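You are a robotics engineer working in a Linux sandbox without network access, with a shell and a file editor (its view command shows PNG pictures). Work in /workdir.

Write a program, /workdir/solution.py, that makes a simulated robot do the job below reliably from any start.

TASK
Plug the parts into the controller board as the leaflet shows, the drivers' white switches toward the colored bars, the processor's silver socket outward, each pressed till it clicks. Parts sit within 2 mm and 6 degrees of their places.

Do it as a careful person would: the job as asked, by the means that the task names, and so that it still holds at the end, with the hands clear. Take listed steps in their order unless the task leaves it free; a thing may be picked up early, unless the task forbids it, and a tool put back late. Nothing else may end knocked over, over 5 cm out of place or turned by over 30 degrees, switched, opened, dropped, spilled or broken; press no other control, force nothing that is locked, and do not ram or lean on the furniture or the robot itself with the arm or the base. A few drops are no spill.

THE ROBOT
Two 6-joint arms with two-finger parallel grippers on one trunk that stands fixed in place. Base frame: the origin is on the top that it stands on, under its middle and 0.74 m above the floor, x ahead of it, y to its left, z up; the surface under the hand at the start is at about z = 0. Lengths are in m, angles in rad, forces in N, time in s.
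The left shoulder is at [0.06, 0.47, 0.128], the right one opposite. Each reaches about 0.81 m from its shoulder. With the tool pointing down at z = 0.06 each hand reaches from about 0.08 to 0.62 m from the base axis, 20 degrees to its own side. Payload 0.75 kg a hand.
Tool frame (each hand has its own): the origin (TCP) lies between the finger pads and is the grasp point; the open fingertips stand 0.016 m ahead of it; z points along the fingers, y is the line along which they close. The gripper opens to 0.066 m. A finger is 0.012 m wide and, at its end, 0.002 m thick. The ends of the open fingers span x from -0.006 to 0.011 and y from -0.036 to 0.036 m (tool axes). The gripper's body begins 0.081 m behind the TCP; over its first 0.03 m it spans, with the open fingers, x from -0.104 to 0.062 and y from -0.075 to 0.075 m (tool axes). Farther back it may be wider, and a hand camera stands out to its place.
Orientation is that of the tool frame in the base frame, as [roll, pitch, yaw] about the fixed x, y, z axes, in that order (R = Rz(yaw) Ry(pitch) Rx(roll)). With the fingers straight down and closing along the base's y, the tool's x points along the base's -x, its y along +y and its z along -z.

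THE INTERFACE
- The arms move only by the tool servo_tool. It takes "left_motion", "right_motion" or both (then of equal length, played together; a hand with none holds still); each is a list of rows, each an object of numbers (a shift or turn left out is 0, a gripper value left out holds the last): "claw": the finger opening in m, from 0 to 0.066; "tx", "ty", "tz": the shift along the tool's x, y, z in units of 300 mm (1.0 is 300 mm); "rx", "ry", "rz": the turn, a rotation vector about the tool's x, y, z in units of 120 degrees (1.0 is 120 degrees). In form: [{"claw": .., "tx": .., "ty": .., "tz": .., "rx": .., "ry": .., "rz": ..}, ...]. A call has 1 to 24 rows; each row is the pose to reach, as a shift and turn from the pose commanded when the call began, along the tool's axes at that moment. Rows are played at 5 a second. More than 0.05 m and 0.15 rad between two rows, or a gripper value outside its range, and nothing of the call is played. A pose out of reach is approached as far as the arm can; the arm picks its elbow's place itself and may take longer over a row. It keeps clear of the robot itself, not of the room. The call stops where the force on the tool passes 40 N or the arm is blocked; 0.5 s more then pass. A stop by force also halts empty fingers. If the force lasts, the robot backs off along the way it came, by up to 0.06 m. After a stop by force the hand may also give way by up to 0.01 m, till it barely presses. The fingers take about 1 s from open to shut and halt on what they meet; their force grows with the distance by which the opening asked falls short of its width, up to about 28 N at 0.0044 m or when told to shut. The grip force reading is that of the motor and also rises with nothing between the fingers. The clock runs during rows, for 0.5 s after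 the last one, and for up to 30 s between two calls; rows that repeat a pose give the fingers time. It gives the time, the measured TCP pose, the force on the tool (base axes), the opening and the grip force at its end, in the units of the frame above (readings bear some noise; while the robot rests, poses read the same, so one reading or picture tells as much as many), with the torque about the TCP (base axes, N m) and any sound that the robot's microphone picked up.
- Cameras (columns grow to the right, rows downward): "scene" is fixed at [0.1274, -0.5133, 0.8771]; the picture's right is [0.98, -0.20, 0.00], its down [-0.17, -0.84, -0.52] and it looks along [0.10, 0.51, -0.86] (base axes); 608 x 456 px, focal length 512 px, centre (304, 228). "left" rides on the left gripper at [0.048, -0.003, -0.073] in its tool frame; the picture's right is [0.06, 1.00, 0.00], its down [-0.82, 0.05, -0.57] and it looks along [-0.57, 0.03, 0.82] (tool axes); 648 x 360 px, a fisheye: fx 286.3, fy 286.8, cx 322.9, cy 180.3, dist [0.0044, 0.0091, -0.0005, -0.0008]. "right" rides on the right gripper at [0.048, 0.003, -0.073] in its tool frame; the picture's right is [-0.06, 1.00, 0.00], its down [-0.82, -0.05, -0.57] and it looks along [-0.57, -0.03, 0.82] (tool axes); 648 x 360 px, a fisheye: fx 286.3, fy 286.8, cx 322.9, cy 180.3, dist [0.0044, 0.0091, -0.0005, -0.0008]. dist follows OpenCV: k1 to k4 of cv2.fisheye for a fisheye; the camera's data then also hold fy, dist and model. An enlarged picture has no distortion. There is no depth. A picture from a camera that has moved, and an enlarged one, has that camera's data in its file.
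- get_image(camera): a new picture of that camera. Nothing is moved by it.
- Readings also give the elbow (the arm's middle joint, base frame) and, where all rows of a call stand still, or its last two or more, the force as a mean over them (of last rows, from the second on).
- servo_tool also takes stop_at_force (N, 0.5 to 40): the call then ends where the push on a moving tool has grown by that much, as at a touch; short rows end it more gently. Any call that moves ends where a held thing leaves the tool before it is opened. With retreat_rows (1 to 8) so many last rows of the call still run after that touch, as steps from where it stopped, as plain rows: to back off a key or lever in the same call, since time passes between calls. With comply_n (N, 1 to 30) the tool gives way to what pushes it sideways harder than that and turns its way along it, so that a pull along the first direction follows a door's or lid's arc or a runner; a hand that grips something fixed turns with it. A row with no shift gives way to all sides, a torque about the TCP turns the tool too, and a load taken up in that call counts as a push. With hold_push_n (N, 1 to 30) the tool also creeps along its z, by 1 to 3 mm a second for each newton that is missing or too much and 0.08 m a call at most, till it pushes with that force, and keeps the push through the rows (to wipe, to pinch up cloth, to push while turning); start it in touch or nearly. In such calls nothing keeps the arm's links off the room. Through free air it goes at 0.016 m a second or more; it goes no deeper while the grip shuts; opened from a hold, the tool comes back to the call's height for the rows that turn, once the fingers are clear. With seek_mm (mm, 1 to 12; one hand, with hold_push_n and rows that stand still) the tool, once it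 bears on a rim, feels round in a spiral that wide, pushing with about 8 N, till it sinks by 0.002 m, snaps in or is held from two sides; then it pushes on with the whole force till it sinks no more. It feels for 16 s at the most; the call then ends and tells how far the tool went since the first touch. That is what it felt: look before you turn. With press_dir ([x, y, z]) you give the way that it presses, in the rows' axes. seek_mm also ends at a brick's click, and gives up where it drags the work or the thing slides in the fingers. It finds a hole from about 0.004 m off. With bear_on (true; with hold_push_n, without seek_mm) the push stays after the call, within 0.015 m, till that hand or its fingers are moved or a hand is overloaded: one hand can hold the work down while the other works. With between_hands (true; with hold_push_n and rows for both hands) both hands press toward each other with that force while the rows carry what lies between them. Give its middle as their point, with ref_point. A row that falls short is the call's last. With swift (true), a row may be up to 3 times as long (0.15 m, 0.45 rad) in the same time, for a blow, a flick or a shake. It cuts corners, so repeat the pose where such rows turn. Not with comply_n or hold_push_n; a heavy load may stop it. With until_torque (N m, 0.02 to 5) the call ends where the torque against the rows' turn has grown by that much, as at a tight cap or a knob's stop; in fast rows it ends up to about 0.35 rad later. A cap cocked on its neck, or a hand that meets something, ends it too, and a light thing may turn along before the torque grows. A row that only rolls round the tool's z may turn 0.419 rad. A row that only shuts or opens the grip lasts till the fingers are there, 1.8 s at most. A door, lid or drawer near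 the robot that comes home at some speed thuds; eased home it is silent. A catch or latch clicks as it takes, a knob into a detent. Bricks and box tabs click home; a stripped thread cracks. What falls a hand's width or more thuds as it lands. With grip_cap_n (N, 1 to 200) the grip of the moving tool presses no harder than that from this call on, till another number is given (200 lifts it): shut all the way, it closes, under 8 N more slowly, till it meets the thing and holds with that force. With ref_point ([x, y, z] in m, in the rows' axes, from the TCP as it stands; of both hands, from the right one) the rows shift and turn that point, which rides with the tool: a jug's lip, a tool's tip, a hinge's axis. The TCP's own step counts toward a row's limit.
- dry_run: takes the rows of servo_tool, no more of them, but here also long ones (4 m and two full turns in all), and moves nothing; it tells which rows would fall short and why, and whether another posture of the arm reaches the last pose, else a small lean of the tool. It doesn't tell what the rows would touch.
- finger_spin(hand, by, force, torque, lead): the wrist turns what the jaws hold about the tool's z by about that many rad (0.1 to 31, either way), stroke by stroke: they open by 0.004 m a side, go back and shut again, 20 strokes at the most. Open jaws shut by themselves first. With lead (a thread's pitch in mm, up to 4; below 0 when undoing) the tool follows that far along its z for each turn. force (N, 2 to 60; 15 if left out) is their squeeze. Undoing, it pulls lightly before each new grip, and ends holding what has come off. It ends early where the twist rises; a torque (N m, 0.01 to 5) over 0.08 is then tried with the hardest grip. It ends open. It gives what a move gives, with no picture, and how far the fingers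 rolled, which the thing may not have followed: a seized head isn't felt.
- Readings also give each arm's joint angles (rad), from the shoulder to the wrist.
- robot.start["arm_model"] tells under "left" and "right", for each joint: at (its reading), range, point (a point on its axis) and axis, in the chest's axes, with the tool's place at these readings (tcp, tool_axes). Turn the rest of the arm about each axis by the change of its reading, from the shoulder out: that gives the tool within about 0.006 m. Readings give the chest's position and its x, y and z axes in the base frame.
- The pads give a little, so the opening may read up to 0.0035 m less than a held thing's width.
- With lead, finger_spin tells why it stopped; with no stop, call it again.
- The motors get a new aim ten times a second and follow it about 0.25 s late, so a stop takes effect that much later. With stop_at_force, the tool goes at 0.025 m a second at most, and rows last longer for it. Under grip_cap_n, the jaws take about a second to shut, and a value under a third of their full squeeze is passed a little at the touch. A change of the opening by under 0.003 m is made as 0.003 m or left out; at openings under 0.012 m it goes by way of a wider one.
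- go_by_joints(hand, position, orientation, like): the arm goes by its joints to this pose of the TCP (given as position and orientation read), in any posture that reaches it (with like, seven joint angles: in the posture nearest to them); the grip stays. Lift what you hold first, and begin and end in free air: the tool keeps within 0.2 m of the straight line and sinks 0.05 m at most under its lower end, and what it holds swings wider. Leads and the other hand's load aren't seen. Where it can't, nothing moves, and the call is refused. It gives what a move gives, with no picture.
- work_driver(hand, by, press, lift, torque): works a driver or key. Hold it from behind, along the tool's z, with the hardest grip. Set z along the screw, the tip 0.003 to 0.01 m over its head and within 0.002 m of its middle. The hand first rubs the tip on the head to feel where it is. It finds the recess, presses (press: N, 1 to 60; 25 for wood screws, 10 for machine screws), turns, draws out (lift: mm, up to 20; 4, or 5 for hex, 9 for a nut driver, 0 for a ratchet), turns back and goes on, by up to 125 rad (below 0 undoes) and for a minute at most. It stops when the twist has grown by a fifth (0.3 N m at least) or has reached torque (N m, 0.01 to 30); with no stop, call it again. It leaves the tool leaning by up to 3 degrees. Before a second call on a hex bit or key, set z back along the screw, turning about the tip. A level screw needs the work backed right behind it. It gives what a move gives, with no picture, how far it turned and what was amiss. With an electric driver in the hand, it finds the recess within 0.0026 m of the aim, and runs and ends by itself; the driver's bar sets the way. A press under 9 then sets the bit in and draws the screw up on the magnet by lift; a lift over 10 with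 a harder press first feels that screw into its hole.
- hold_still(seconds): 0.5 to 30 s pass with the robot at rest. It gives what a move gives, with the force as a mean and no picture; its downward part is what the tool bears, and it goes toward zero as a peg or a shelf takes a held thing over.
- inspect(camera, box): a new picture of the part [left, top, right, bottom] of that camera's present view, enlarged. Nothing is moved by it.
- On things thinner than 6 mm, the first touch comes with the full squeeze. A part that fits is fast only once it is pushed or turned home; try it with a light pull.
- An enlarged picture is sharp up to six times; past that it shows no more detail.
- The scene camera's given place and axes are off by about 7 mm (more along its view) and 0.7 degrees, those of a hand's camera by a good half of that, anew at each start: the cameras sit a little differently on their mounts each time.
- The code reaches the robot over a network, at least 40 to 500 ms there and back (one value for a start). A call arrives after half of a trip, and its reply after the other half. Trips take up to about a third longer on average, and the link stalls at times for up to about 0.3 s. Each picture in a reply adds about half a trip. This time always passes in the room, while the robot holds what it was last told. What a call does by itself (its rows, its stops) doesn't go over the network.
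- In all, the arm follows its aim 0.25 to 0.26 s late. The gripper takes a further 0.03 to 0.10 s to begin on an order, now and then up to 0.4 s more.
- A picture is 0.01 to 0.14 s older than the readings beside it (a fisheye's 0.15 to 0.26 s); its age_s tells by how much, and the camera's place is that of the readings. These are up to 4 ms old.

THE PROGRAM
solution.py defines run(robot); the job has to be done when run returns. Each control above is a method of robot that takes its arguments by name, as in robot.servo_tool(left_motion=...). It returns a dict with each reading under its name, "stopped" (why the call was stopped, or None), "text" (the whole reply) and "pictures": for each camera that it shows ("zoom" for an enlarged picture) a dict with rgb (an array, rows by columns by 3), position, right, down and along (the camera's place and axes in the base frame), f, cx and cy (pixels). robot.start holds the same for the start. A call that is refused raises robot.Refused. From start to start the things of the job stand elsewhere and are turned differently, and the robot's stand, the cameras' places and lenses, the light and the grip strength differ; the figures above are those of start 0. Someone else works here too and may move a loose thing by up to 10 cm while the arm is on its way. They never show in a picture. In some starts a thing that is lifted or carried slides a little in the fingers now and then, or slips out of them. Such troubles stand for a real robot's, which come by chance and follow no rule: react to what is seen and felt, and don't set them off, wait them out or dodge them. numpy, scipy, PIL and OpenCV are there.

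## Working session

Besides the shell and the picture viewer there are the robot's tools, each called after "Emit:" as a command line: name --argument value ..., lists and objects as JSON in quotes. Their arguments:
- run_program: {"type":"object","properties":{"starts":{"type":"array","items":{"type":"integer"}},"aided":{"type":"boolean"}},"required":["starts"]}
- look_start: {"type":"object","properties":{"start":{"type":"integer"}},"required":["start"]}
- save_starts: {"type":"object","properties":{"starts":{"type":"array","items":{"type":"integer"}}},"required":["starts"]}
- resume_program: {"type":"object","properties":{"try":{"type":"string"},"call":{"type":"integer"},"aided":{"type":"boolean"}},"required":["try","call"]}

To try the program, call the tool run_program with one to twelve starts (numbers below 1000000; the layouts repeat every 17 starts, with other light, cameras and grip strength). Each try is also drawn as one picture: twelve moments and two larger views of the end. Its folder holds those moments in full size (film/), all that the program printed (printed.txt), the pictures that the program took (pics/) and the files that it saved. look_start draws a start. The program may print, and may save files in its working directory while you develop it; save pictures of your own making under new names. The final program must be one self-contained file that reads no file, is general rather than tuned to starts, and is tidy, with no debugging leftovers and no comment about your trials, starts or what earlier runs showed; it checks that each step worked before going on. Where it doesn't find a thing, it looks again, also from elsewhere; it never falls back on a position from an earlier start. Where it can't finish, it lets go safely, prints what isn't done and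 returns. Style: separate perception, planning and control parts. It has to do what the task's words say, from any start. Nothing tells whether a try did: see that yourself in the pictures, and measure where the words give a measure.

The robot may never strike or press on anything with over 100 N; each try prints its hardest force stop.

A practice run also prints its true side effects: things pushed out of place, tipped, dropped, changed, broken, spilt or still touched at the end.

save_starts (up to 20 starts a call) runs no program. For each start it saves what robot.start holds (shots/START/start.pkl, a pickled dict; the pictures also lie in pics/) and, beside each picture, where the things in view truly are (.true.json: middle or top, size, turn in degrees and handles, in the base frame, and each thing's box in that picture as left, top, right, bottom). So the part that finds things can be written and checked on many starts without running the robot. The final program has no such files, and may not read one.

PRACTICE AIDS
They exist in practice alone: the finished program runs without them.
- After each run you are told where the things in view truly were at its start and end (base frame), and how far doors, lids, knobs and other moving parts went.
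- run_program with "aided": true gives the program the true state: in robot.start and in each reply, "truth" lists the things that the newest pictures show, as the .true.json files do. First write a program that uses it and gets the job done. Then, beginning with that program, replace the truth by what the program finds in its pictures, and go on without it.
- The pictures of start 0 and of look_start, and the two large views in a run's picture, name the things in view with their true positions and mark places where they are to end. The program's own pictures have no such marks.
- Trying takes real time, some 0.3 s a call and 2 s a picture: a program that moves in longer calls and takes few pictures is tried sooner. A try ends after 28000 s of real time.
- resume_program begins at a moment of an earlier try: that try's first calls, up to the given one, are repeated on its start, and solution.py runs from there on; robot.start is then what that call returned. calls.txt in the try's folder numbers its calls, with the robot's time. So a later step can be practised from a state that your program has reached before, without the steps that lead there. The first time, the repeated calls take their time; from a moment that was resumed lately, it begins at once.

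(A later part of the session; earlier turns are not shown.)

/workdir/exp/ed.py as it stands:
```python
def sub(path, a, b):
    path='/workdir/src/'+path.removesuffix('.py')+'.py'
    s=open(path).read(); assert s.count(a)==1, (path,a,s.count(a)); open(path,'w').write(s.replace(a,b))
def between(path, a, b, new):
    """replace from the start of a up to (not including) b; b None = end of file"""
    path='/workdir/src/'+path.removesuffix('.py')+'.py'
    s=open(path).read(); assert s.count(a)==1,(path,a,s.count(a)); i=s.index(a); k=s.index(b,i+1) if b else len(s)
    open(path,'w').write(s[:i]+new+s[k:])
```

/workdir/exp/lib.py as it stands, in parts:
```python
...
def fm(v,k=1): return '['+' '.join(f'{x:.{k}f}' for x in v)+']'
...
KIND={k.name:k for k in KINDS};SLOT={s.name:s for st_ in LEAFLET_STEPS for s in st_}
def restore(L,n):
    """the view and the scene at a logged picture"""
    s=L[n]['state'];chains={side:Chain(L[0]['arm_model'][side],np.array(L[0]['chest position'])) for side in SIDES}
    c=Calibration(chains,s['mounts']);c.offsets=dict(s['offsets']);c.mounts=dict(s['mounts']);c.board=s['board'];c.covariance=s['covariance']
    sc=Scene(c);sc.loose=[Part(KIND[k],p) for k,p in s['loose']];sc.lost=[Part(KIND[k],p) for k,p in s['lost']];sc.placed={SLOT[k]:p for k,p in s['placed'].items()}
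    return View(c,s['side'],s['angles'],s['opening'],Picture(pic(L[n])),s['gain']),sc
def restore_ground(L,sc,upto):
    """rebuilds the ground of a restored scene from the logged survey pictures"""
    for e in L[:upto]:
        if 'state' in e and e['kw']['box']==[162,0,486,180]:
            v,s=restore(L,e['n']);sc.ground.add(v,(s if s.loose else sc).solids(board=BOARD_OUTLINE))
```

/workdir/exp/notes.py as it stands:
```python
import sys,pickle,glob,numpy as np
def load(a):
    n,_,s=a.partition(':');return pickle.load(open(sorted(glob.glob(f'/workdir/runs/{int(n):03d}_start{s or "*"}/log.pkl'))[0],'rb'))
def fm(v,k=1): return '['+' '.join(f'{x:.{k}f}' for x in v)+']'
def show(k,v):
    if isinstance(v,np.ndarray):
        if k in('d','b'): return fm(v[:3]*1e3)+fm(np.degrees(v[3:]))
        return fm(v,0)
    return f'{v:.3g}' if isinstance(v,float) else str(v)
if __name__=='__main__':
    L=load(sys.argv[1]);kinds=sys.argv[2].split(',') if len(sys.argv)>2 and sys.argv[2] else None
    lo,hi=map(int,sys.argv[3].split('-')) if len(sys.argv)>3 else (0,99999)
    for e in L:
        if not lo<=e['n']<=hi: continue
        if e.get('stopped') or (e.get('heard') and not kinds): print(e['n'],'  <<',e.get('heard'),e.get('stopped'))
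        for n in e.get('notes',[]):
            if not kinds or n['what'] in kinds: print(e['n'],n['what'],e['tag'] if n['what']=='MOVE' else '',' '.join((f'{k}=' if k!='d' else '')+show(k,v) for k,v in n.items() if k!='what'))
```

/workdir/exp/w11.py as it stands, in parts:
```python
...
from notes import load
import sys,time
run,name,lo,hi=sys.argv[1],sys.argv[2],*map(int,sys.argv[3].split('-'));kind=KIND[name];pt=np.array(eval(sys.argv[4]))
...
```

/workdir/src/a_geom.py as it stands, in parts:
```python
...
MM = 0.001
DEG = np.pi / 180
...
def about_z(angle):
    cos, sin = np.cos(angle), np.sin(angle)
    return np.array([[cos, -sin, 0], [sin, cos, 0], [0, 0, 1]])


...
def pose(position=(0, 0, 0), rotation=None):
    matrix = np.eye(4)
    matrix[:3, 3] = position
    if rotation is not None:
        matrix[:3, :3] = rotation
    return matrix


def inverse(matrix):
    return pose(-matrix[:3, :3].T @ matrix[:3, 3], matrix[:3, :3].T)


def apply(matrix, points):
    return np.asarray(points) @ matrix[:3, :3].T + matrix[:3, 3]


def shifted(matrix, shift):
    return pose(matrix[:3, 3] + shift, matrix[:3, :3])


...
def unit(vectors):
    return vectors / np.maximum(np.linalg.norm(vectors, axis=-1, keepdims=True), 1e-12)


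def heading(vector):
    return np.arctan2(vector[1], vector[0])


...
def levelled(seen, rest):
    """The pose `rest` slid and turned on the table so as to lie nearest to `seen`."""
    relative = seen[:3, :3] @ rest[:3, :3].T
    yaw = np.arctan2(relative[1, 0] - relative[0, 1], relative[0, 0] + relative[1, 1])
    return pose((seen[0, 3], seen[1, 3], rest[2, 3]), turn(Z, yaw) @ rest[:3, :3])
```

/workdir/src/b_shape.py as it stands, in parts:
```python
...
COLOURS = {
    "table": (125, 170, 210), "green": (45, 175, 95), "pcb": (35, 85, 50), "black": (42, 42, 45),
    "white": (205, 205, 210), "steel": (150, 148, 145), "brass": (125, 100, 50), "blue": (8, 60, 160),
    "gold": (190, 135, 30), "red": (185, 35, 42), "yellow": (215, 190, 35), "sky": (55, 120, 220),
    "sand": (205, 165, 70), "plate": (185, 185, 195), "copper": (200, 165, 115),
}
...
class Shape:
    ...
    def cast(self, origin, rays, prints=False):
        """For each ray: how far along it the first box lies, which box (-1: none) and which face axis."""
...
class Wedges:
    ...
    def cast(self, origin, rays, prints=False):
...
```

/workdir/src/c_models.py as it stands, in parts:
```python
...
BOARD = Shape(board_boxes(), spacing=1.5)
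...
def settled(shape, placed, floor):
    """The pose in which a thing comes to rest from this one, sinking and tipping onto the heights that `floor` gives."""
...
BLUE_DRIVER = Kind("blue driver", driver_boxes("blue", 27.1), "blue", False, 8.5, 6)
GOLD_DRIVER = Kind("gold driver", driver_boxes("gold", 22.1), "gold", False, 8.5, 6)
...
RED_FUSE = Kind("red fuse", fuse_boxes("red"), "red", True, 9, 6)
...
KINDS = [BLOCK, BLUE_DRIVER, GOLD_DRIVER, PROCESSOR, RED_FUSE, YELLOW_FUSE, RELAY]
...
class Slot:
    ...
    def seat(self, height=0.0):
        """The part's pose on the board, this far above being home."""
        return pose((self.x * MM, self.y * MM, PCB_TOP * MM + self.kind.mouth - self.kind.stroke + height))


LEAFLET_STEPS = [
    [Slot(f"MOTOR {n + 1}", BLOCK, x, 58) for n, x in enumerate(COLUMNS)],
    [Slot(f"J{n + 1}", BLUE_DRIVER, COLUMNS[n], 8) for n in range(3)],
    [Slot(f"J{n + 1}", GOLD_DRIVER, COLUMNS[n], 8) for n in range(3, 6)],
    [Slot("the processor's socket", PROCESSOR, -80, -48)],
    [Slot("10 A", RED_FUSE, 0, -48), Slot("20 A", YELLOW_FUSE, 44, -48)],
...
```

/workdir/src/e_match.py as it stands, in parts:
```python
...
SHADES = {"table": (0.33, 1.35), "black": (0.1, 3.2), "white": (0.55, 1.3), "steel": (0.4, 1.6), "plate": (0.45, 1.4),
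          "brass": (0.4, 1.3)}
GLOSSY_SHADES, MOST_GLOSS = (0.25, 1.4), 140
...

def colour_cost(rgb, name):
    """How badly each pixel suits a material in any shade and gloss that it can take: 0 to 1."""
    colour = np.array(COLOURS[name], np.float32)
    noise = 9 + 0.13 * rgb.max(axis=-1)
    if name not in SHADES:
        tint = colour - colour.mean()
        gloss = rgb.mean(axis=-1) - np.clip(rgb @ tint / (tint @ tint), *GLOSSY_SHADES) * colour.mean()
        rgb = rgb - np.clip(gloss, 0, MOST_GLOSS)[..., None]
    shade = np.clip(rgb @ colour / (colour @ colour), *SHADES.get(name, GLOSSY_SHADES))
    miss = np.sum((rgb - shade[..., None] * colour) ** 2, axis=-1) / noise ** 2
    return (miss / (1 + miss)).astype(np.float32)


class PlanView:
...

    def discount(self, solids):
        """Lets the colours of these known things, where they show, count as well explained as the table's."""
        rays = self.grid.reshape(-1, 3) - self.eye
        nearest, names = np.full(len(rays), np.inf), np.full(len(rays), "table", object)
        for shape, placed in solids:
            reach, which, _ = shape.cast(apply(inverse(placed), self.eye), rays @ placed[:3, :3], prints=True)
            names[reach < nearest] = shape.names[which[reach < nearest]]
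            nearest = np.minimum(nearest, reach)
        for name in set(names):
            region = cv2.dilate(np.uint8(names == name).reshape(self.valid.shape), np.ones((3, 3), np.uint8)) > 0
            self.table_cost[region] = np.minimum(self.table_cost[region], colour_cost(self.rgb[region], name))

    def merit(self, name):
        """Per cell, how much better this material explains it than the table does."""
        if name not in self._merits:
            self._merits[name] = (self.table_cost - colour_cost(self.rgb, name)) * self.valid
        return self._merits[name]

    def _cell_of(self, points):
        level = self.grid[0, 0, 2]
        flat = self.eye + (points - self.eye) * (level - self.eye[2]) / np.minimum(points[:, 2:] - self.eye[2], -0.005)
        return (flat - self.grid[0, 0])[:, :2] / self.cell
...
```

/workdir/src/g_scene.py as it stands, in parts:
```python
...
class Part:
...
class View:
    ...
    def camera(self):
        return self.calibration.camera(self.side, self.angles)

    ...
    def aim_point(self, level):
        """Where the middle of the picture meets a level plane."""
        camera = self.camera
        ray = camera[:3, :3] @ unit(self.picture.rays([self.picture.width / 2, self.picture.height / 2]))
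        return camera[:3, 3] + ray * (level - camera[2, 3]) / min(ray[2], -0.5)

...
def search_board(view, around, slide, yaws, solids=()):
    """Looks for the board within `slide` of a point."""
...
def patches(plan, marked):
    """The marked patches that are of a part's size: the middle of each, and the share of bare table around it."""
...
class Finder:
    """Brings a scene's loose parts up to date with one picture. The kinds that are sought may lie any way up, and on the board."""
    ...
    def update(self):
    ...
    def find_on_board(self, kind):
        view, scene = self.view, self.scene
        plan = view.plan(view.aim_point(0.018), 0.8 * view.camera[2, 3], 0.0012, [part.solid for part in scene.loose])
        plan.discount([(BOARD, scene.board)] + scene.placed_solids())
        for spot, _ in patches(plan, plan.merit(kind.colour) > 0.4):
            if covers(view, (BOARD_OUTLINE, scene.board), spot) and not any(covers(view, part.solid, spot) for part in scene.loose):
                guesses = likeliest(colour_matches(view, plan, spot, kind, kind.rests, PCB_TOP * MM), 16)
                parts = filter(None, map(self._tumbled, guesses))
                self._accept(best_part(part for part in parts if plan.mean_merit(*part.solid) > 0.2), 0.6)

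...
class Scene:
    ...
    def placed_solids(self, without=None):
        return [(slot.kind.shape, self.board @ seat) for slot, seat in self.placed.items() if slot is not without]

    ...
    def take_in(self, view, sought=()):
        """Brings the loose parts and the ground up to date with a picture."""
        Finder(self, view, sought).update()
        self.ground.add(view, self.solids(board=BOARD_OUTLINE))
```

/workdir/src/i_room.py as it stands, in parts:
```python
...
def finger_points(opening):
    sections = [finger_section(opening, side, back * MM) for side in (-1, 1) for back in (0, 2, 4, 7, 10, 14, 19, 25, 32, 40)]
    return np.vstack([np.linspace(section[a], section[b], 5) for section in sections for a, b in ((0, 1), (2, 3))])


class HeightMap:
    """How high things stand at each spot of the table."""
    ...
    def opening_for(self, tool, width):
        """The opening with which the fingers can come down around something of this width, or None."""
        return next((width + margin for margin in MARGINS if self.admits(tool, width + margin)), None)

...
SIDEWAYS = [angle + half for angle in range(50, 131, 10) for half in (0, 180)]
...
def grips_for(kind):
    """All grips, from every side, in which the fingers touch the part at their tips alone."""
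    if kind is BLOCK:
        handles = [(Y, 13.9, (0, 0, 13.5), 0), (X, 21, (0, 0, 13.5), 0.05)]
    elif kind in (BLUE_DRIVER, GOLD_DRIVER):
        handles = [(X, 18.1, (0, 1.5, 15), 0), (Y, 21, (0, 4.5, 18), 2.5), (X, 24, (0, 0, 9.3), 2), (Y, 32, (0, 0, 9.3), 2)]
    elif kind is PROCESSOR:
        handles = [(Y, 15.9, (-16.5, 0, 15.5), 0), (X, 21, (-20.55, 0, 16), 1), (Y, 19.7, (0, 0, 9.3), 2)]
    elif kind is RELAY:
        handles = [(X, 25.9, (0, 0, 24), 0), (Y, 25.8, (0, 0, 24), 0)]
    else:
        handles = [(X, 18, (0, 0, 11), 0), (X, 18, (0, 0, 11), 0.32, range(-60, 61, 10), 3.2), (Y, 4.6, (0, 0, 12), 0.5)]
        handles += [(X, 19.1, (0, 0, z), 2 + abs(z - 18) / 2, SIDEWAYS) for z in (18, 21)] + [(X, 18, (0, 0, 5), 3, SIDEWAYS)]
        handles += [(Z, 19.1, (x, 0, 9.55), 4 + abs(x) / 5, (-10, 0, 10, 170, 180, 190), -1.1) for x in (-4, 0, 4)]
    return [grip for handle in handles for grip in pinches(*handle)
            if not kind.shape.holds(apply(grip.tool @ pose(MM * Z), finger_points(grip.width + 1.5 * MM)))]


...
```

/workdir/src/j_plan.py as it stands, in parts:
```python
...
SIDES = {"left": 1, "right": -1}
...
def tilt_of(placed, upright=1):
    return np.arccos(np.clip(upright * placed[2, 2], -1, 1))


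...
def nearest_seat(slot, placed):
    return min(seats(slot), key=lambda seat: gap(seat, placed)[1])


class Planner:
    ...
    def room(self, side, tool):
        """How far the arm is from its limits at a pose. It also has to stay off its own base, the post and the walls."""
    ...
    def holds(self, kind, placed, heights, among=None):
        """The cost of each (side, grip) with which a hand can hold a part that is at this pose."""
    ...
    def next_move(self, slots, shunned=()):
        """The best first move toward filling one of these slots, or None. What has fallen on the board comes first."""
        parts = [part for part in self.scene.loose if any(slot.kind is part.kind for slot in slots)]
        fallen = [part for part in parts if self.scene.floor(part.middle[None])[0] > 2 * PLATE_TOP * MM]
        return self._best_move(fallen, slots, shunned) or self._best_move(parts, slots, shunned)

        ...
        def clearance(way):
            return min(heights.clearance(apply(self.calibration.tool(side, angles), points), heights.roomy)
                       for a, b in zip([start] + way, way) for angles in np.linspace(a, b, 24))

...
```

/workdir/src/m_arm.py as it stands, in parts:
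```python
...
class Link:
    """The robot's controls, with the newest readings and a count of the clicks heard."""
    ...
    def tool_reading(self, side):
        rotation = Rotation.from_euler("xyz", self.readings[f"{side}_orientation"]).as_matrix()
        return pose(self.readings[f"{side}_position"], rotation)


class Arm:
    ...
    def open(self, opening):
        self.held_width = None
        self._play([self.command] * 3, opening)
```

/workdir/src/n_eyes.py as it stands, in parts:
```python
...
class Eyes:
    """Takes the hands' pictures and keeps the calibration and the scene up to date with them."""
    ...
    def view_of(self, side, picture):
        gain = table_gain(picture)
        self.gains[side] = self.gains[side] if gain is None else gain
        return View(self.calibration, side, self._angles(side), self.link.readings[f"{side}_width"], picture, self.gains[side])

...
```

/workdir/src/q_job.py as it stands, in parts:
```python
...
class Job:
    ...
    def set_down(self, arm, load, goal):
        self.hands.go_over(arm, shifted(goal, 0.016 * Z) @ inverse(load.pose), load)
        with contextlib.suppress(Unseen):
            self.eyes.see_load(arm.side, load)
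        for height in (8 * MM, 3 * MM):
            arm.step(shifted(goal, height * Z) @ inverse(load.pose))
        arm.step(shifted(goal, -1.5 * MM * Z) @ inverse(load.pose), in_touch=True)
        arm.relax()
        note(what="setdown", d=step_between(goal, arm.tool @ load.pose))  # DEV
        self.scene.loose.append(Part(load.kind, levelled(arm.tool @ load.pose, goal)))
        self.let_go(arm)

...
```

View /workdir/tmp/a.png

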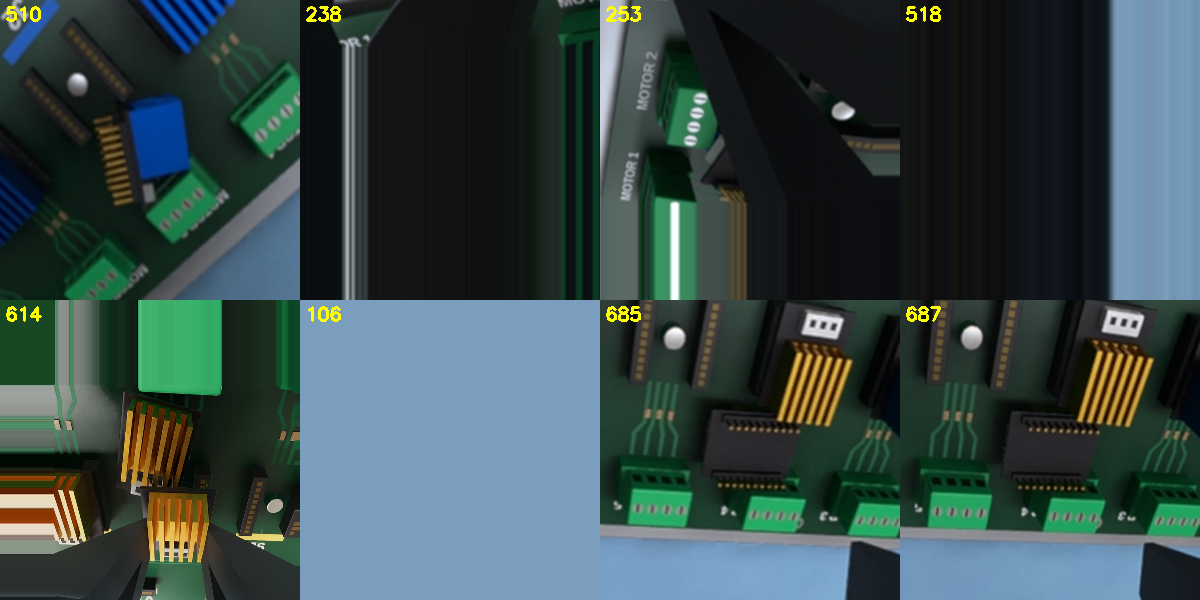

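```bash
cd /workdir/exp && cat > /tmp/x.py <<'EOF'
from ed import *
sub('i_room','''(Y, 21, (0, 4.5, 18), 2.5), (X, 24, (0, 0, 9.3), 2), (Y, 32, (0, 0, 9.3), 2)]
''','''(Y, 21, (0, 4.5, 18), 2.5), (X, 24, (0, 0, 9.3), 2), (Y, 32, (0, 0, 9.3), 2)]
        handles += [(Y, 21, (x, 4.5, 22), 4, SIDEWAYS) for x in (-5, 5)]
        handles += [(Z, top, (x, 4.5, top / 2), 5, range(50, 311, 10)) for x in (-6, 6)]
''')
sub('i_room','''at their tips alone."""
''','''at their tips alone."""
    top = kind.shape.high[:, 2].max() / MM
''')
between('e_match','    def discount','    def merit','''    def discount(self, solids):
        """Lets the colours of these known things, where they show, count as well explained as the table's."""
        rays = self.grid.reshape(-1, 3) - self.eye
        nearest, names = np.full(len(rays), np.inf), np.full(len(rays), "table", object)
        for shape, placed in solids:
            reach, which, _ = shape.cast(apply(inverse(placed), self.eye), rays @ placed[:3, :3], prints=True)
            names[reach < nearest] = shape.names[which[reach < nearest]]
            nearest = np.minimum(nearest, reach)
        for name in set(names):
            shown = (names == name).reshape(self.valid.shape)
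            region = cv2.dilate(np.uint8(shown), np.ones((3, 3), np.uint8)) > 0
            shades = self._shades_around(name, shown)[:, region] if name == "pcb" else GLOSSY_SHADES
            self.table_cost[region] = np.minimum(self.table_cost[region], colour_cost(self.rgb[region], name, shades))

    def _shades_around(self, name, shown):
        """Per cell, the range of shades in which a glossy material shows in the neighbourhood."""
        weight, spread = np.float32(shown & self.valid), 0.015 / self.cell
        total, count = (cv2.GaussianBlur(weight * values, (0, 0), spread) for values in (np.clip(shade_of(self.rgb, name), 0, 1.2), 1))
        return np.multiply.outer((0.9, 1.4), total / np.maximum(count, 1e-3))

''')
between('e_match','def colour_cost','    miss = np.sum','''def shade_of(rgb, name):
    """How strongly a material's tint shows in each pixel, whatever white gloss lies over it."""
    tint = np.array(COLOURS[name], np.float32) - np.mean(COLOURS[name], dtype=np.float32)
    return rgb @ tint / (tint @ tint)


def colour_cost(rgb, name, glossy_shades=GLOSSY_SHADES):
    """How badly each pixel suits a material in any shade and gloss that it can take: 0 to 1."""
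    colour = np.array(COLOURS[name], np.float32)
    noise = 9 + 0.13 * rgb.max(axis=-1)
    if name not in SHADES:
        gloss = rgb.mean(axis=-1) - np.clip(shade_of(rgb, name), *glossy_shades) * colour.mean()
        rgb = rgb - np.clip(gloss, 0, MOST_GLOSS)[..., None]
    shade = np.clip(rgb @ colour / (colour @ colour), *SHADES.get(name, glossy_shades))
''')
EOF
cp -r ../src /tmp/src_before_local; PYTHONPATH=.:$PYTHONPATH python /tmp/x.py; cat > /tmp/y.py <<'EOF'
from lib import *
from notes import load
ims=[]
for run,n in (('22:234',242),('22:236',685),('22:236',683),('22:235',510),('22:236',237),('22:232',297)):
    L=load(run)
    while 'state' not in L[n]: n-=1
    v,sc=restore(L,n)
    plan=v.plan(v.aim_point(0.018),0.8*v.camera[2,3],0.0012);plan.discount([(BOARD,sc.board)]+sc.placed_solids())
    a=np.clip(plan.rgb,0,255).astype(np.uint8)*plan.valid[...,None];b=np.uint8(np.dstack([np.clip(plan.merit('black'),0,1),np.clip(plan.merit('green'),0,1),plan.merit('black')>0.25])*255)
    ims+=[cv2.resize(x,(330,330),interpolation=cv2.INTER_AREA) for x in (a,b)]
show(ims,4,1)
EOF
rm -f ../tmp/a.png; PYTHONPATH=.:$PYTHONPATH python /tmp/y.py
```

```text
(no output)
```

View /workdir/tmp/a.png

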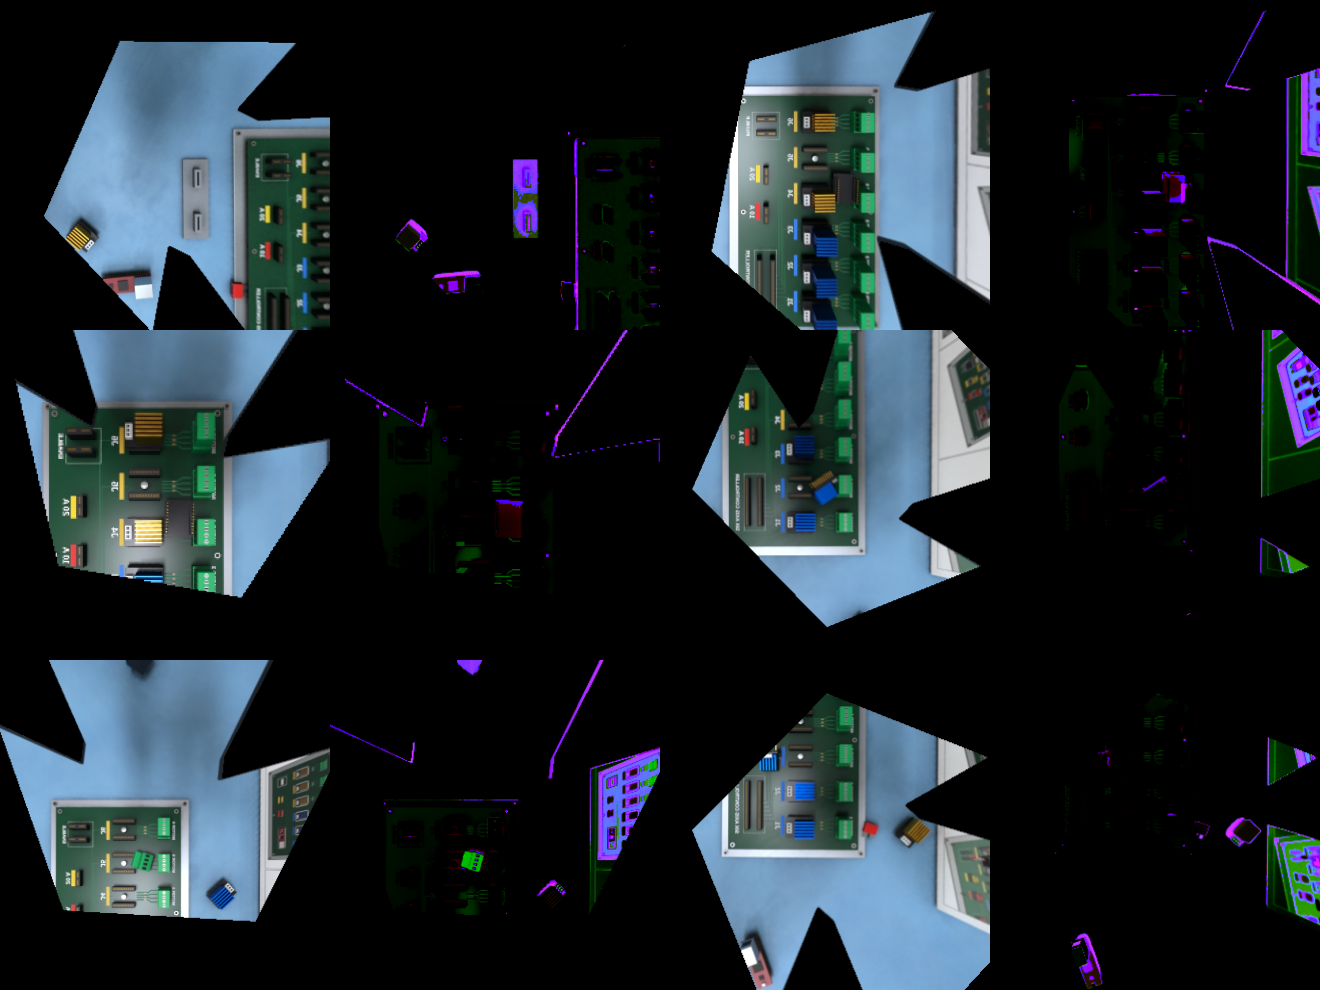

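```bash
cd /workdir/exp && cat > /tmp/x.py <<'EOF'
from ed import *
sub('g_scene','''        for spot, _ in patches(plan, plan.merit(kind.colour) > 0.4):
''','''        for spot, _ in [*patches(plan, plan.merit(kind.colour) > 0.4), *patches(plan, plan.merit("black") > 0.1)]:
''')
sub('g_scene','''solid) > 0.2)''','''solid) > 0.11)''')
EOF
PYTHONPATH=.:$PYTHONPATH python /tmp/x.py; (python w15.py 22:234@242,248,310,364,800,930 22:236@235,237,241,683,685,687,690,694 > ../tmp/b1.txt & python w15.py 22:235@508,510,512 22:232@293,297,300,303 21:210@36,298 21:216@36,300 21:213@36,38 > ../tmp/b2.txt; wait); cat ../tmp/b1.txt ../tmp/b2.txt
```

```text
22:234 242 9s 
22:234 248 1s 
22:234 310 7s 
22:234 364 8s 
22:234 800 8s 
22:234 930 2s 
22:236 235 5s TRUE termin s0.81 m0.60 t108/110
22:236 237 9s TRUE termin s0.87 m0.55 t101/110
22:236 241 6s TRUE termin s0.90 m0.40 t108/110
22:236 683 6s GHOST blue d s0.75 m0.13 t179[33 37 21] | TRUE gold d s0.76 m0.12 t178/180
22:236 685 14s 
22:236 687 14s 
22:236 690 3s 
22:236 694 5s 
22:235 508 8s TRUE blue d s0.69 m0.44 t99/100
22:235 510 9s TRUE blue d s0.79 m0.58 t99/100
22:235 512 8s TRUE blue d s0.75 m0.52 t100/100
22:232 293 5s 
22:232 297 9s 
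22:232 300 16s 
22:232 303 2s 
21:210 36 8s 
21:210 298 2s 
21:216 36 9s 
21:216 300 3s 
21:213 36 8s 
21:213 36 9s 
```

```bash
cd /workdir/exp && cat > /tmp/y.py <<'EOF'
from lib import *
from notes import load
import time
for run,n,kind,step in (('22:235',510,BLUE_DRIVER,1),('22:236',683,GOLD_DRIVER,2)):
    L=load(run);v,sc=restore(L,n);first=restore(L,[e['n'] for e in L if 'state' in e and e['n']>42][0])[1];restore_ground(L,first,60);sc.ground=first.ground
    sc.loose=[p for p in sc.loose if p.kind is not kind];Finder(sc,v,[kind]).update()
    P=Planner(sc);p=[p for p in sc.loose if p.kind is kind][0];H=HeightMap(sc,p);h=P.holds(p.kind,p.pose,H)
    print(fm(apply(inverse(sc.board),p.middle)*1e3),len(h),[(s,round(g.width*1e3,1),round(float(c),1),round(np.degrees(tilt_of(p.pose@g.tool,-1))),round(np.degrees(tilt_of(g.tool,-1)))) for (s,g),c in sorted(h.items(),key=lambda x:x[1])][:8])
    print([(round(g.width*1e3),round(np.degrees(tilt_of(p.pose@g.tool,-1))),round(1e3*H.clearance(apply(p.pose@g.tool,finger_points(g.width+0.006)),H.snug))) for g in grips_for(kind) if tilt_of(p.pose@g.tool,-1)<25*DEG and max(P.room(s,p.pose@g.tool) for s in SIDES)>0])
    for k in range(5):
        t0=time.time();m=P.next_move([s for s in LEAFLET_STEPS[step] if s not in sc.placed]);print(m and (m.side,m.slot and m.slot.name,round(m.cost,1),m.grip.width,round(np.degrees(tilt_of(m.goal)))),'%.1fs'%(time.time()-t0))
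        if not m or m.slot: break
        m.part.pose=m.goal
print({k.name:len(grips_for(k)) for k in KINDS})
EOF
PYTHONPATH=.:$PYTHONPATH python /tmp/y.py; head -30 d8.py; head -20 sv.py
```

```text
[-63.4 38.9 24.3] 5 [('left', np.float64(27.1), 2.9, 9, 90), ('left', np.float64(27.1), 3.1, 12, 90), ('left', np.float64(27.1), 3.2, 14, 90), ('left', np.float64(27.1), 3.9, 21, 90), ('left', np.float64(27.1), 5.5, 30, 90)]
[(32, 21, -10), (32, 12, -9), (32, 9, -8), (32, 14, -8), (32, 23, -8), (32, 23, -9), (32, 14, -9), (32, 9, -8), (32, 12, -9), (32, 21, -10), (21, 23, -9), (21, 14, -8), (21, 21, -9), (21, 9, -7), (21, 12, -8), (21, 12, -8), (21, 9, -7), (21, 21, -9), (21, 14, -8), (21, 21, -18), (21, 12, -18), (21, 21, -18), (27, 21, 7), (27, 12, 8), (27, 9, 8), (27, 14, -7), (27, 23, -10), (27, 21, -20), (27, 12, -21), (27, 9, -21), (27, 14, -22), (27, 23, -23)]
('left', None, np.float64(56.4), np.float64(0.027100000000000003), 100) 0.4s
('right', None, np.float64(19.7), 0.021, 0) 0.5s
('left', 'J2', np.float64(0.7), 0.0181, 0) 0.3s
[32.7 37.3 23.3] 5 [('left', 32.0, 1.3, 2, 180), ('left', 32.0, 1.3, 2, 180), ('left', 32.0, 1.4, 8, 170), ('right', 32.0, 1.6, 2, 180), ('right', 32.0, 1.9, 2, 180)]
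[(24, 20, -12), (24, 20, -15), (24, 10, -12), (24, 11, -14), (24, 2, -13), (24, 2, -13), (24, 11, -14), (24, 10, -12), (24, 20, -15), (24, 20, -12), (32, 22, -2), (32, 18, 0), (32, 12, 0), (32, 8, 7), (32, 2, 8), (32, 2, 1), (32, 8, -2), (32, 12, -4), (32, 18, -4), (32, 22, -6)]
('left', None, np.float64(66.8), 0.032, 180) 0.3s
('right', None, np.float64(29.8), 0.032, 104) 0.7s
('right', 'J5', np.float64(16.6), 0.021, 0) 0.4s
{'terminal block': 144, 'blue driver': 350, 'gold driver': 350, 'processor': 136, 'red fuse': 314, 'yellow fuse': 314, 'relay': 144}
from lib import *
import pickle
ims=[]
for s in range(17):
    S=pickle.load(open(f'/workdir/shots/{s}/start.pkl','rb'))
    class R: start=S
    link=Link(R());eyes=Eyes(link);mid=sum(link.tool_reading(x)[:3,3] for x in SIDES)/2
    best=None
    for side in SIDES:
        v=eyes.view_of(side,eyes.lenses[side]);f=search_board(v,mid,0.2,np.arange(0,360,6)*DEG)
        if best is None or f.support*f.count>best[1].support*best[1].count: best=(v,f)
    v,f=best
    g=np.stack(np.meshgrid(np.linspace(-.14,.14,280),np.linspace(.085,-.085,170),[PCB_TOP*MM]),-1)[:,:,0]
    ims.append(v.picture.sample(v.picture.project(apply(f.pose,g))).astype(np.uint8));print(s,'%.2f'%f.support,end='; ')
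show(ims,5)
import sys,json,time;sys.path.insert(0,'/workdir/exp')
from lib import *
from v3 import calib
import v3,lib
def views_of(path):
    L=with_readings(pickle.load(open(path,'rb')));S=dict(L[0]);S['pictures']={k:pic(L[0],k) for k in L[0]['pics']}
    ch,lens,C=calib(S);V=[]
    for h in ch:
        v=View(C,h,ch[h].angles(rpose(S,h)),0.066,lens[h],table_gain(lens[h]))
        f=search_board(v,np.array([0.34,0,0]),0.2,np.arange(0,360,6)*DEG)
        if C.board is None: C.board=levelled(v.camera@f.pose,np.eye(4))
        C.learn(h,v.angles,f,'board')
    for e in L:
        if e['call']=='inspect':
            h=e['kw']['camera'];p=Picture(pic(e));g=table_gain(p)
            v=View(C,h,ch[h].angles(rpose(e['R'],h)),0.066,p,g if g is not None else V[-1].gain);v.tag=e['tag'];v.truth=e.get('truth');V.append(v)
            f=fit_board(v,C.board,0.008);v.sup=(f.support,f.count)
            if f.support>0.55 and f.count>300: C.learn(h,v.angles,f,'board')
    return L,C,V
def truths(L):
```

```bash
cd /workdir/exp && cat > /tmp/x.py <<'EOF'
from ed import *
sub('q_job','''        self.scene.loose.append(Part(load.kind, levelled(arm.tool @ load.pose, goal)))
''','''        record = self.scene.loose if load.kind.symmetric else self.scene.lost      # a keyed part is looked over afresh
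        record.append(Part(load.kind, levelled(arm.tool @ load.pose, goal)))
''')
EOF
PYTHONPATH=.:$PYTHONPATH python /tmp/x.py; cat > w16.py <<'EOF'
from lib import *
import pickle,sys
for s in map(int,sys.argv[1:]):
    S=pickle.load(open(f'/workdir/shots/{s}/start.pkl','rb'))
    class R: start=S
    link=Link(R());eyes=Eyes(link);mid=sum(link.tool_reading(x)[:3,3] for x in SIDES)/2;o=f'{s}:'
    for side in SIDES:
        v=eyes.view_of(side,eyes.lenses[side]);f=search_board(v,mid,0.2,np.arange(0,360,6)*DEG);b=v.camera@f.pose
        o+=f' {f.support:.2f}/{f.count} {fm(b[:2,3]*1e3,0)} {np.degrees(heading(b[:,0])):.0f}'
    print(o,flush=True)
EOF
(python w16.py 0 1 2 3 4 5 6 7 8 > ../tmp/b1.txt & python w16.py 9 10 11 12 13 14 15 16 > ../tmp/b2.txt; wait); cat ../tmp/b1.txt ../tmp/b2.txt
```

```text
0: 0.70/3471 [377 -53] -91 0.75/3400 [380 -39] -89
1: 0.67/3727 [382 -40] -91 0.73/3565 [381 -48] -85
2: 0.69/2914 [353 -2] -84 0.71/3197 [334 -8] -89
3: 0.64/3827 [367 45] -90 0.75/2897 [385 50] -89
4: 0.75/2923 [302 8] -89 0.74/3109 [280 9] -91
5: 0.75/3248 [384 -78] -92 0.79/3472 [381 -69] -91
6: 0.72/3585 [334 -3] -88 0.73/3929 [337 16] -91
7: 0.70/4084 [311 53] -92 0.73/3705 [341 61] -89
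8: 0.70/3484 [377 -6] -87 0.74/3619 [373 5] -88
9: 0.71/3486 [394 57] -87 0.74/2919 [408 44] -90
10: 0.73/2923 [394 73] -90 0.76/3171 [393 62] -92
11: 0.64/3361 [356 10] -87 0.69/3249 [335 7] -87
12: 0.69/3424 [378 42] -90 0.73/3739 [377 58] -87
13: 0.67/3351 [397 71] -88 0.74/3648 [370 76] -87
14: 0.66/3817 [336 67] -93 0.73/3351 [342 65] -90
15: 0.66/3921 [338 59] -95 0.66/3418 [337 67] -87
16: 0.68/3597 [336 60] -92 0.77/2588 [318 48] -88
```

```bash
cd /workdir/exp && cat > w17.py <<'EOF'
# plans whole jobs offline from the surveyed scenes
from lib import *
from notes import load
import sys,time
def surveyed(run):
    L=load(run);n=[e['n'] for e in L if any(k['what']=='MOVE' for k in e.get('notes',[]))][0]
    later=[e['n'] for e in L if 'state' in e and e['n']>n][0];_,sc=restore(L,later);sc.loose=[];sc.placed={};sc.lost=[]
    for e in L[:n+1]:
        if 'state' in e:
            v,_=restore(L,e['n']);v.calibration=sc.calibration
            if v.camera[2,3]>0.28: sc.take_in(v)
    return L,sc
def plan_all(sc):
    P=Planner(sc);out=''
    for slots in LEAFLET_STEPS:
        for k in range(4*len(slots)):
            empty=[s for s in slots if s not in sc.placed]
            if not empty: break
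            m=P.next_move(empty)
            if not m: out+=f' NONE({empty[0].name};'+','.join(fm(p.middle*1e3,0) for p in sc.loose if p.kind is empty[0].kind)+')';break
            if m.slot: sc.loose.remove(m.part);sc.placed[m.slot]=nearest_seat(m.slot,inverse(sc.board)@m.goal);out+=f' {m.side[0]}{m.cost:.0f}'
            else: m.part.pose=m.goal;out+=f' T{m.side[0]}{m.cost:.0f}'
        out+=' |'
    return out
if __name__=='__main__':
    for run in sys.argv[1:]:
        t0=time.time();L,sc=surveyed(run);n=len(sc.loose);pickle.dump((run,[(p.kind.name,p.pose) for p in sc.loose],sc.ground.__dict__),open(f'/workdir/tmp/sv_{int(run.split(":")[1])%17}.pkl','wb'))
        print(run,int(run.split(':')[1])%17,n,fm(sc.ground.edges,2),plan_all(sc),flush=True)
EOF
sed -i 's/^import sys,time/import sys,time,pickle/' w17.py; ls ../runs | grep -E "^02[01]" | tr '\n' ' '; (python w17.py 20:102 20:103 20:104 22:228 21:208 21:209 21:210 21:211 21:212 > ../tmp/b1.txt 2>&1 & python w17.py 21:213 21:214 21:215 21:216 22:234 21:218 21:219 20:101 > ../tmp/b2.txt 2>&1; wait); cat ../tmp/b1.txt ../tmp/b2.txt
```

```text
020_start101 020_start102 020_start103 020_start104 021_start205 021_start208 021_start209 021_start210 021_start211 021_start212 021_start213 021_start214 021_start215 021_start216 021_start218 021_start219 20:102 0 16 [-0.66 0.58]  r0 r0 r1 r1 r3 l5 | l0 l1 l1 | r1 Tl4 r0 Tl7 r0 | r1 | Tl14 r11 Tr14 r11 | r0 |
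20:103 1 16 [-0.65 0.58]  r0 r0 r1 l1 r1 r3 | l0 l1 l1 | r1 Tl4 r0 Tl4 r0 | l0 | r11 Tr14 r11 | r0 |
20:104 2 16 [-0.60 0.63]  r0 r0 r1 r1 r3 Tr4 l0 | l0 l0 l1 | l1 l1 r3 | l1 | l11 l11 | r0 |
22:228 7 16 [-0.56 0.68]  r0 l1 r1 r1 r3 Tr5 l0 | l0 l0 l0 | l1 l1 l1 | l0 | Tl14 l11 Tl16 l11 | r0 |
21:208 4 16 [-0.61 0.63]  r0 r0 r1 r1 r1 r3 | l0 l0 l0 | l0 l1 l3 | l0 | r11 Tl15 l11 | r0 |
21:209 5 15 [-0.71 0.53]  r0 r0 r0 r1 r1 r3 | r1 l1 NONE(J2;) | r1 Tl4 r0 r4 | l0 | r11 Tr14 r11 | r0 |
21:210 6 16 [-0.60 0.63]  r0 r0 r1 l1 r1 r3 | l0 l0 l3 | l1 l1 Tl4 r0 | l0 | r11 l11 | r1 |
21:211 7 16 [-0.56 0.68]  r0 l1 r1 r1 r3 Tr5 l0 | l0 l0 l0 | l0 l1 l1 | l0 | Tl14 l11 Tl15 l11 | r0 |
21:212 8 16 [-0.60 0.63]  l0 r0 r1 r1 r3 Tr5 l0 | l0 l1 l1 | l1 l3 Tl4 r0 | l0 | r11 Tr14 r11 | r0 |
21:213 9 16 [-0.56 0.69]  l0 l0 r1 r1 r3 Tr4 l0 | l0 l0 l0 | l0 l1 l4 | l0 | l11 r11 | r0 |
21:214 10 16 [-0.56 0.68]  l0 l0 l1 r1 r1 r3 | l0 l0 l3 | l0 l1 l3 | l0 | l11 r11 | r0 |
21:215 11 17 [-0.61 0.63]  l0 r0 r0 r1 r1 r3 | l0 l0 l0 | l1 l1 Tl4 r0 | l0 | r11 Tl17 l11 | r1 |
21:216 12 15 [-0.55 0.68]  r1 r1 r3 Tr4 l0 Tr4 l0 Tr6 l1 | l0 l0 l0 | l0 l1 l3 | NONE(the processor's socket;) | r11 l11 | r0 |
22:234 13 16 [-0.56 0.68]  l0 r1 r1 l2 r3 Tr6 l1 | l0 l0 l0 | l1 l1 r1 | l0 | l11 Tl17 l11 | r0 |
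21:218 14 16 [-0.56 0.68]  l0 r0 r1 r1 r3 Tr4 l0 | l0 l0 l1 | l0 l1 l1 | l0 | r11 NONE(10 A;[261 -95 2]) | l1 |
21:219 15 16 [-0.56 0.68]  l0 l0 r1 r1 r1 l1 | l0 l0 l1 | l0 l1 l3 | l0 | l11 Tl18 l10 | r0 |
20:101 16 16 [-0.56 0.68]  r0 l0 l1 r1 r1 r3 | l0 l0 l0 | l0 l1 r1 | l2 | Tr14 r11 Tr14 r11 | l1 |
```

```bash
cd /workdir/exp && cat > w18.py <<'EOF'
# random fuses on the rim: is there a plan?
from lib import *
from notes import load
import sys,time,pickle
def scene_of(k,upto):
    run,parts,g=pickle.load(open(f'/workdir/tmp/sv_{k}.pkl','rb'));L=load(run);_,sc=restore(L,[e['n'] for e in L if 'state' in e and e['n']>60][0])
    sc.ground.__dict__.update(g);done=[s for st_ in LEAFLET_STEPS[:upto] for s in st_];sc.placed={s:s.seat() for s in done}
    sc.loose=[Part(KIND[n],p) for n,p in parts]
    for p in sc.loose: sc.ground.bare=sc.ground.bare|(np.linalg.norm((sc.ground.grid-p.middle)[...,:2],axis=-1)<0.04)
    sc.loose=[p for p in sc.loose if p.kind not in {s.kind for s in done}];return sc
def chain_of(sc,slots,p):
    P=Planner(sc);o=[]
    for k in range(5):
        m=P.next_move(slots)
        if not m: return o+['NONE']
        o.append(round(m.cost))
        if m.slot: return o
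        p.pose=m.goal
    return o+['LOOP']
if __name__=='__main__':
  rng=np.random.default_rng(int(sys.argv[1]));bad=n=0
  for k in map(int,sys.argv[2].split(',')):
    sc=scene_of(k,4);sc.loose=[p for p in sc.loose if p.kind is not RED_FUSE];base=sc.loose
    for t in range(int(sys.argv[3])):
        s=rng.uniform(0,2*(294+184));d=rng.uniform(-7,12)
        xy=[(s-147,92+d),(s-294-147,-92-d),(147+d,s-588-92),(-147-d,s-772-92)][int(np.searchsorted([294,588,772],s))]
        placed=pose(rotation=about_z(rng.uniform(0,6.28)))@RED_FUSE.usual_rest;placed=shifted(placed,(apply(sc.board,np.r_[xy,0]*MM)-apply(placed,RED_FUSE.shape.middle))*(1,1,0))
        p=Part(RED_FUSE,settled(RED_FUSE.shape,placed,sc.floor));sc.loose=base+[p];loc=inverse(sc.board)@p.pose;mid=p.middle
        if any(np.linalg.norm(q.middle-p.middle)<0.04 for q in base): continue
        out=np.array([(0,1),(0,-1),(1,0),(-1,0)][int(np.searchsorted([294,588,772],s))]);head=np.degrees(np.arccos(np.clip(unit(loc[:3,2]*(1,1,0))[:2]@out,-1,1)))
        tilt=np.degrees(tilt_of(p.pose));H=HeightMap(sc,p);P=Planner(sc)
        free=sum(bool(H.opening_for(p.pose@g.tool,g.width)) for g in grips_for(p.kind) if tilt_of(p.pose@g.tool,-1)<62*DEG)
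        r=chain_of(sc,[SLOT['10 A']],p);n+=1
        if isinstance(r[-1],str): bad+=1;print(k,fm(mid*1e3,0),'d %.0f head-out angle %.0f tilt %.0f free grips %d'%(d,head,tilt,free),r,flush=True)
  print(bad,'of',n)
EOF
(python w18.py 1 0,4,13 40 > ../tmp/b1.txt 2>&1 & python w18.py 2 9,14,5 40 > ../tmp/b2.txt 2>&1; wait); cat ../tmp/b1.txt ../tmp/b2.txt
```

```text
0 [296 -31 5] d -4 head-out angle 125 tilt 88 free grips 0 ['NONE']
0 [296 -91 5] d -5 head-out angle 46 tilt 88 free grips 0 ['NONE']
0 [480 50 4] d 5 head-out angle 143 tilt 77 free grips 6 ['NONE']
0 [484 -32 3] d 9 head-out angle 155 tilt 75 free grips 13 ['NONE']
0 [470 -73 5] d -5 head-out angle 143 tilt 88 free grips 0 ['NONE']
0 [469 -152 5] d -7 head-out angle 142 tilt 88 free grips 0 ['NONE']
0 [313 103 5] d -6 head-out angle 117 tilt 88 free grips 0 ['NONE']
0 [365 -181 5] d -4 head-out angle 142 tilt 88 free grips 0 ['NONE']
0 [480 9 4] d 5 head-out angle 47 tilt 95 free grips 25 ['NONE']
0 [371 -180 5] d -5 head-out angle 135 tilt 88 free grips 0 ['NONE']
4 [196 -17 5] d -3 head-out angle 137 tilt 88 free grips 0 ['NONE']
4 [285 150 5] d -7 head-out angle 71 tilt 88 free grips 0 ['NONE']
4 [374 36 5] d -3 head-out angle 112 tilt 88 free grips 0 ['NONE']
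4 [372 126 5] d -3 head-out angle 152 tilt 88 free grips 0 ['NONE']
4 [198 -95 5] d -4 head-out angle 72 tilt 88 free grips 0 ['NONE']
13 [299 129 5] d -7 head-out angle 120 tilt 88 free grips 0 ['NONE']
13 [477 -5 5] d 1 head-out angle 77 tilt 92 free grips 4 ['NONE']
13 [471 180 5] d -6 head-out angle 103 tilt 88 free grips 0 ['NONE']
13 [425 -86 5] d -6 head-out angle 60 tilt 88 free grips 0 ['NONE']
13 [446 204 5] d 2 head-out angle 120 tilt 80 free grips 0 ['NONE']
13 [299 148 5] d -6 head-out angle 39 tilt 88 free grips 0 ['NONE']
13 [471 158 5] d -6 head-out angle 61 tilt 88 free grips 0 ['NONE']
13 [474 -53 5] d -2 head-out angle 153 tilt 88 free grips 3 ['NONE']
13 [417 -87 5] d -5 head-out angle 69 tilt 88 free grips 0 ['NONE']
13 [474 14 5] d -2 head-out angle 88 tilt 88 free grips 8 ['NONE']
13 [478 36 5] d 2 head-out angle 46 tilt 97 free grips 10 ['NONE']
26 of 112
9 [479 -38 5] d -1 head-out angle 158 tilt 88 free grips 3 ['NONE']
9 [299 130 5] d -3 head-out angle 146 tilt 88 free grips 0 ['NONE']
9 [473 116 5] d -6 head-out angle 162 tilt 88 free grips 0 ['NONE']
9 [476 48 5] d -4 head-out angle 127 tilt 88 free grips 0 ['NONE']
9 [473 105 5] d -7 head-out angle 151 tilt 88 free grips 0 ['NONE']
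9 [303 4 5] d -7 head-out angle 143 tilt 88 free grips 0 ['NONE']
9 [482 12 5] d 1 head-out angle 18 tilt 101 free grips 14 ['NONE']
9 [442 206 5] d -6 head-out angle 105 tilt 88 free grips 0 ['NONE']
9 [482 36 5] d 2 head-out angle 150 tilt 88 free grips 4 ['NONE']
14 [424 123 5] d -2 head-out angle 134 tilt 88 free grips 0 ['NONE']
14 [396 199 5] d -6 head-out angle 138 tilt 88 free grips 0 ['NONE']
14 [244 -25 5] d -2 head-out angle 128 tilt 88 free grips 0 ['NONE']
14 [424 9 5] d -2 head-out angle 78 tilt 88 free grips 2 ['NONE']
14 [373 203 5] d -2 head-out angle 51 tilt 88 free grips 1 ['NONE']
14 [421 18 5] d -6 head-out angle 151 tilt 88 free grips 0 ['NONE']
14 [391 199 5] d -7 head-out angle 104 tilt 88 free grips 0 ['NONE']
14 [366 -82 5] d -6 head-out angle 108 tilt 88 free grips 0 ['NONE']
14 [428 59 5] d 1 head-out angle 125 tilt 85 free grips 0 ['NONE']
14 [248 157 5] d -5 head-out angle 144 tilt 88 free grips 0 ['NONE']
5 [479 -5 5] d -2 head-out angle 27 tilt 102 free grips 10 ['NONE']
5 [325 52 5] d -0 head-out angle 125 tilt 88 free grips 0 ['NONE']
5 [484 4 5] d 3 head-out angle 3 tilt 103 free grips 28 ['NONE']
5 [299 -73 5] d -3 head-out angle 52 tilt 88 free grips 0 ['NONE']
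5 [483 -2 5] d 2 head-out angle 144 tilt 88 free grips 3 ['NONE']
5 [487 -36 4] d 7 head-out angle 51 tilt 94 free grips 28 ['NONE']
5 [484 1 4] d 3 head-out angle 153 tilt 72 free grips 8 ['NONE']
5 [485 -72 5] d 5 head-out angle 39 tilt 96 free grips 21 ['NONE']
5 [477 -73 5] d -3 head-out angle 169 tilt 88 free grips 3 ['NONE']
28 of 118
```

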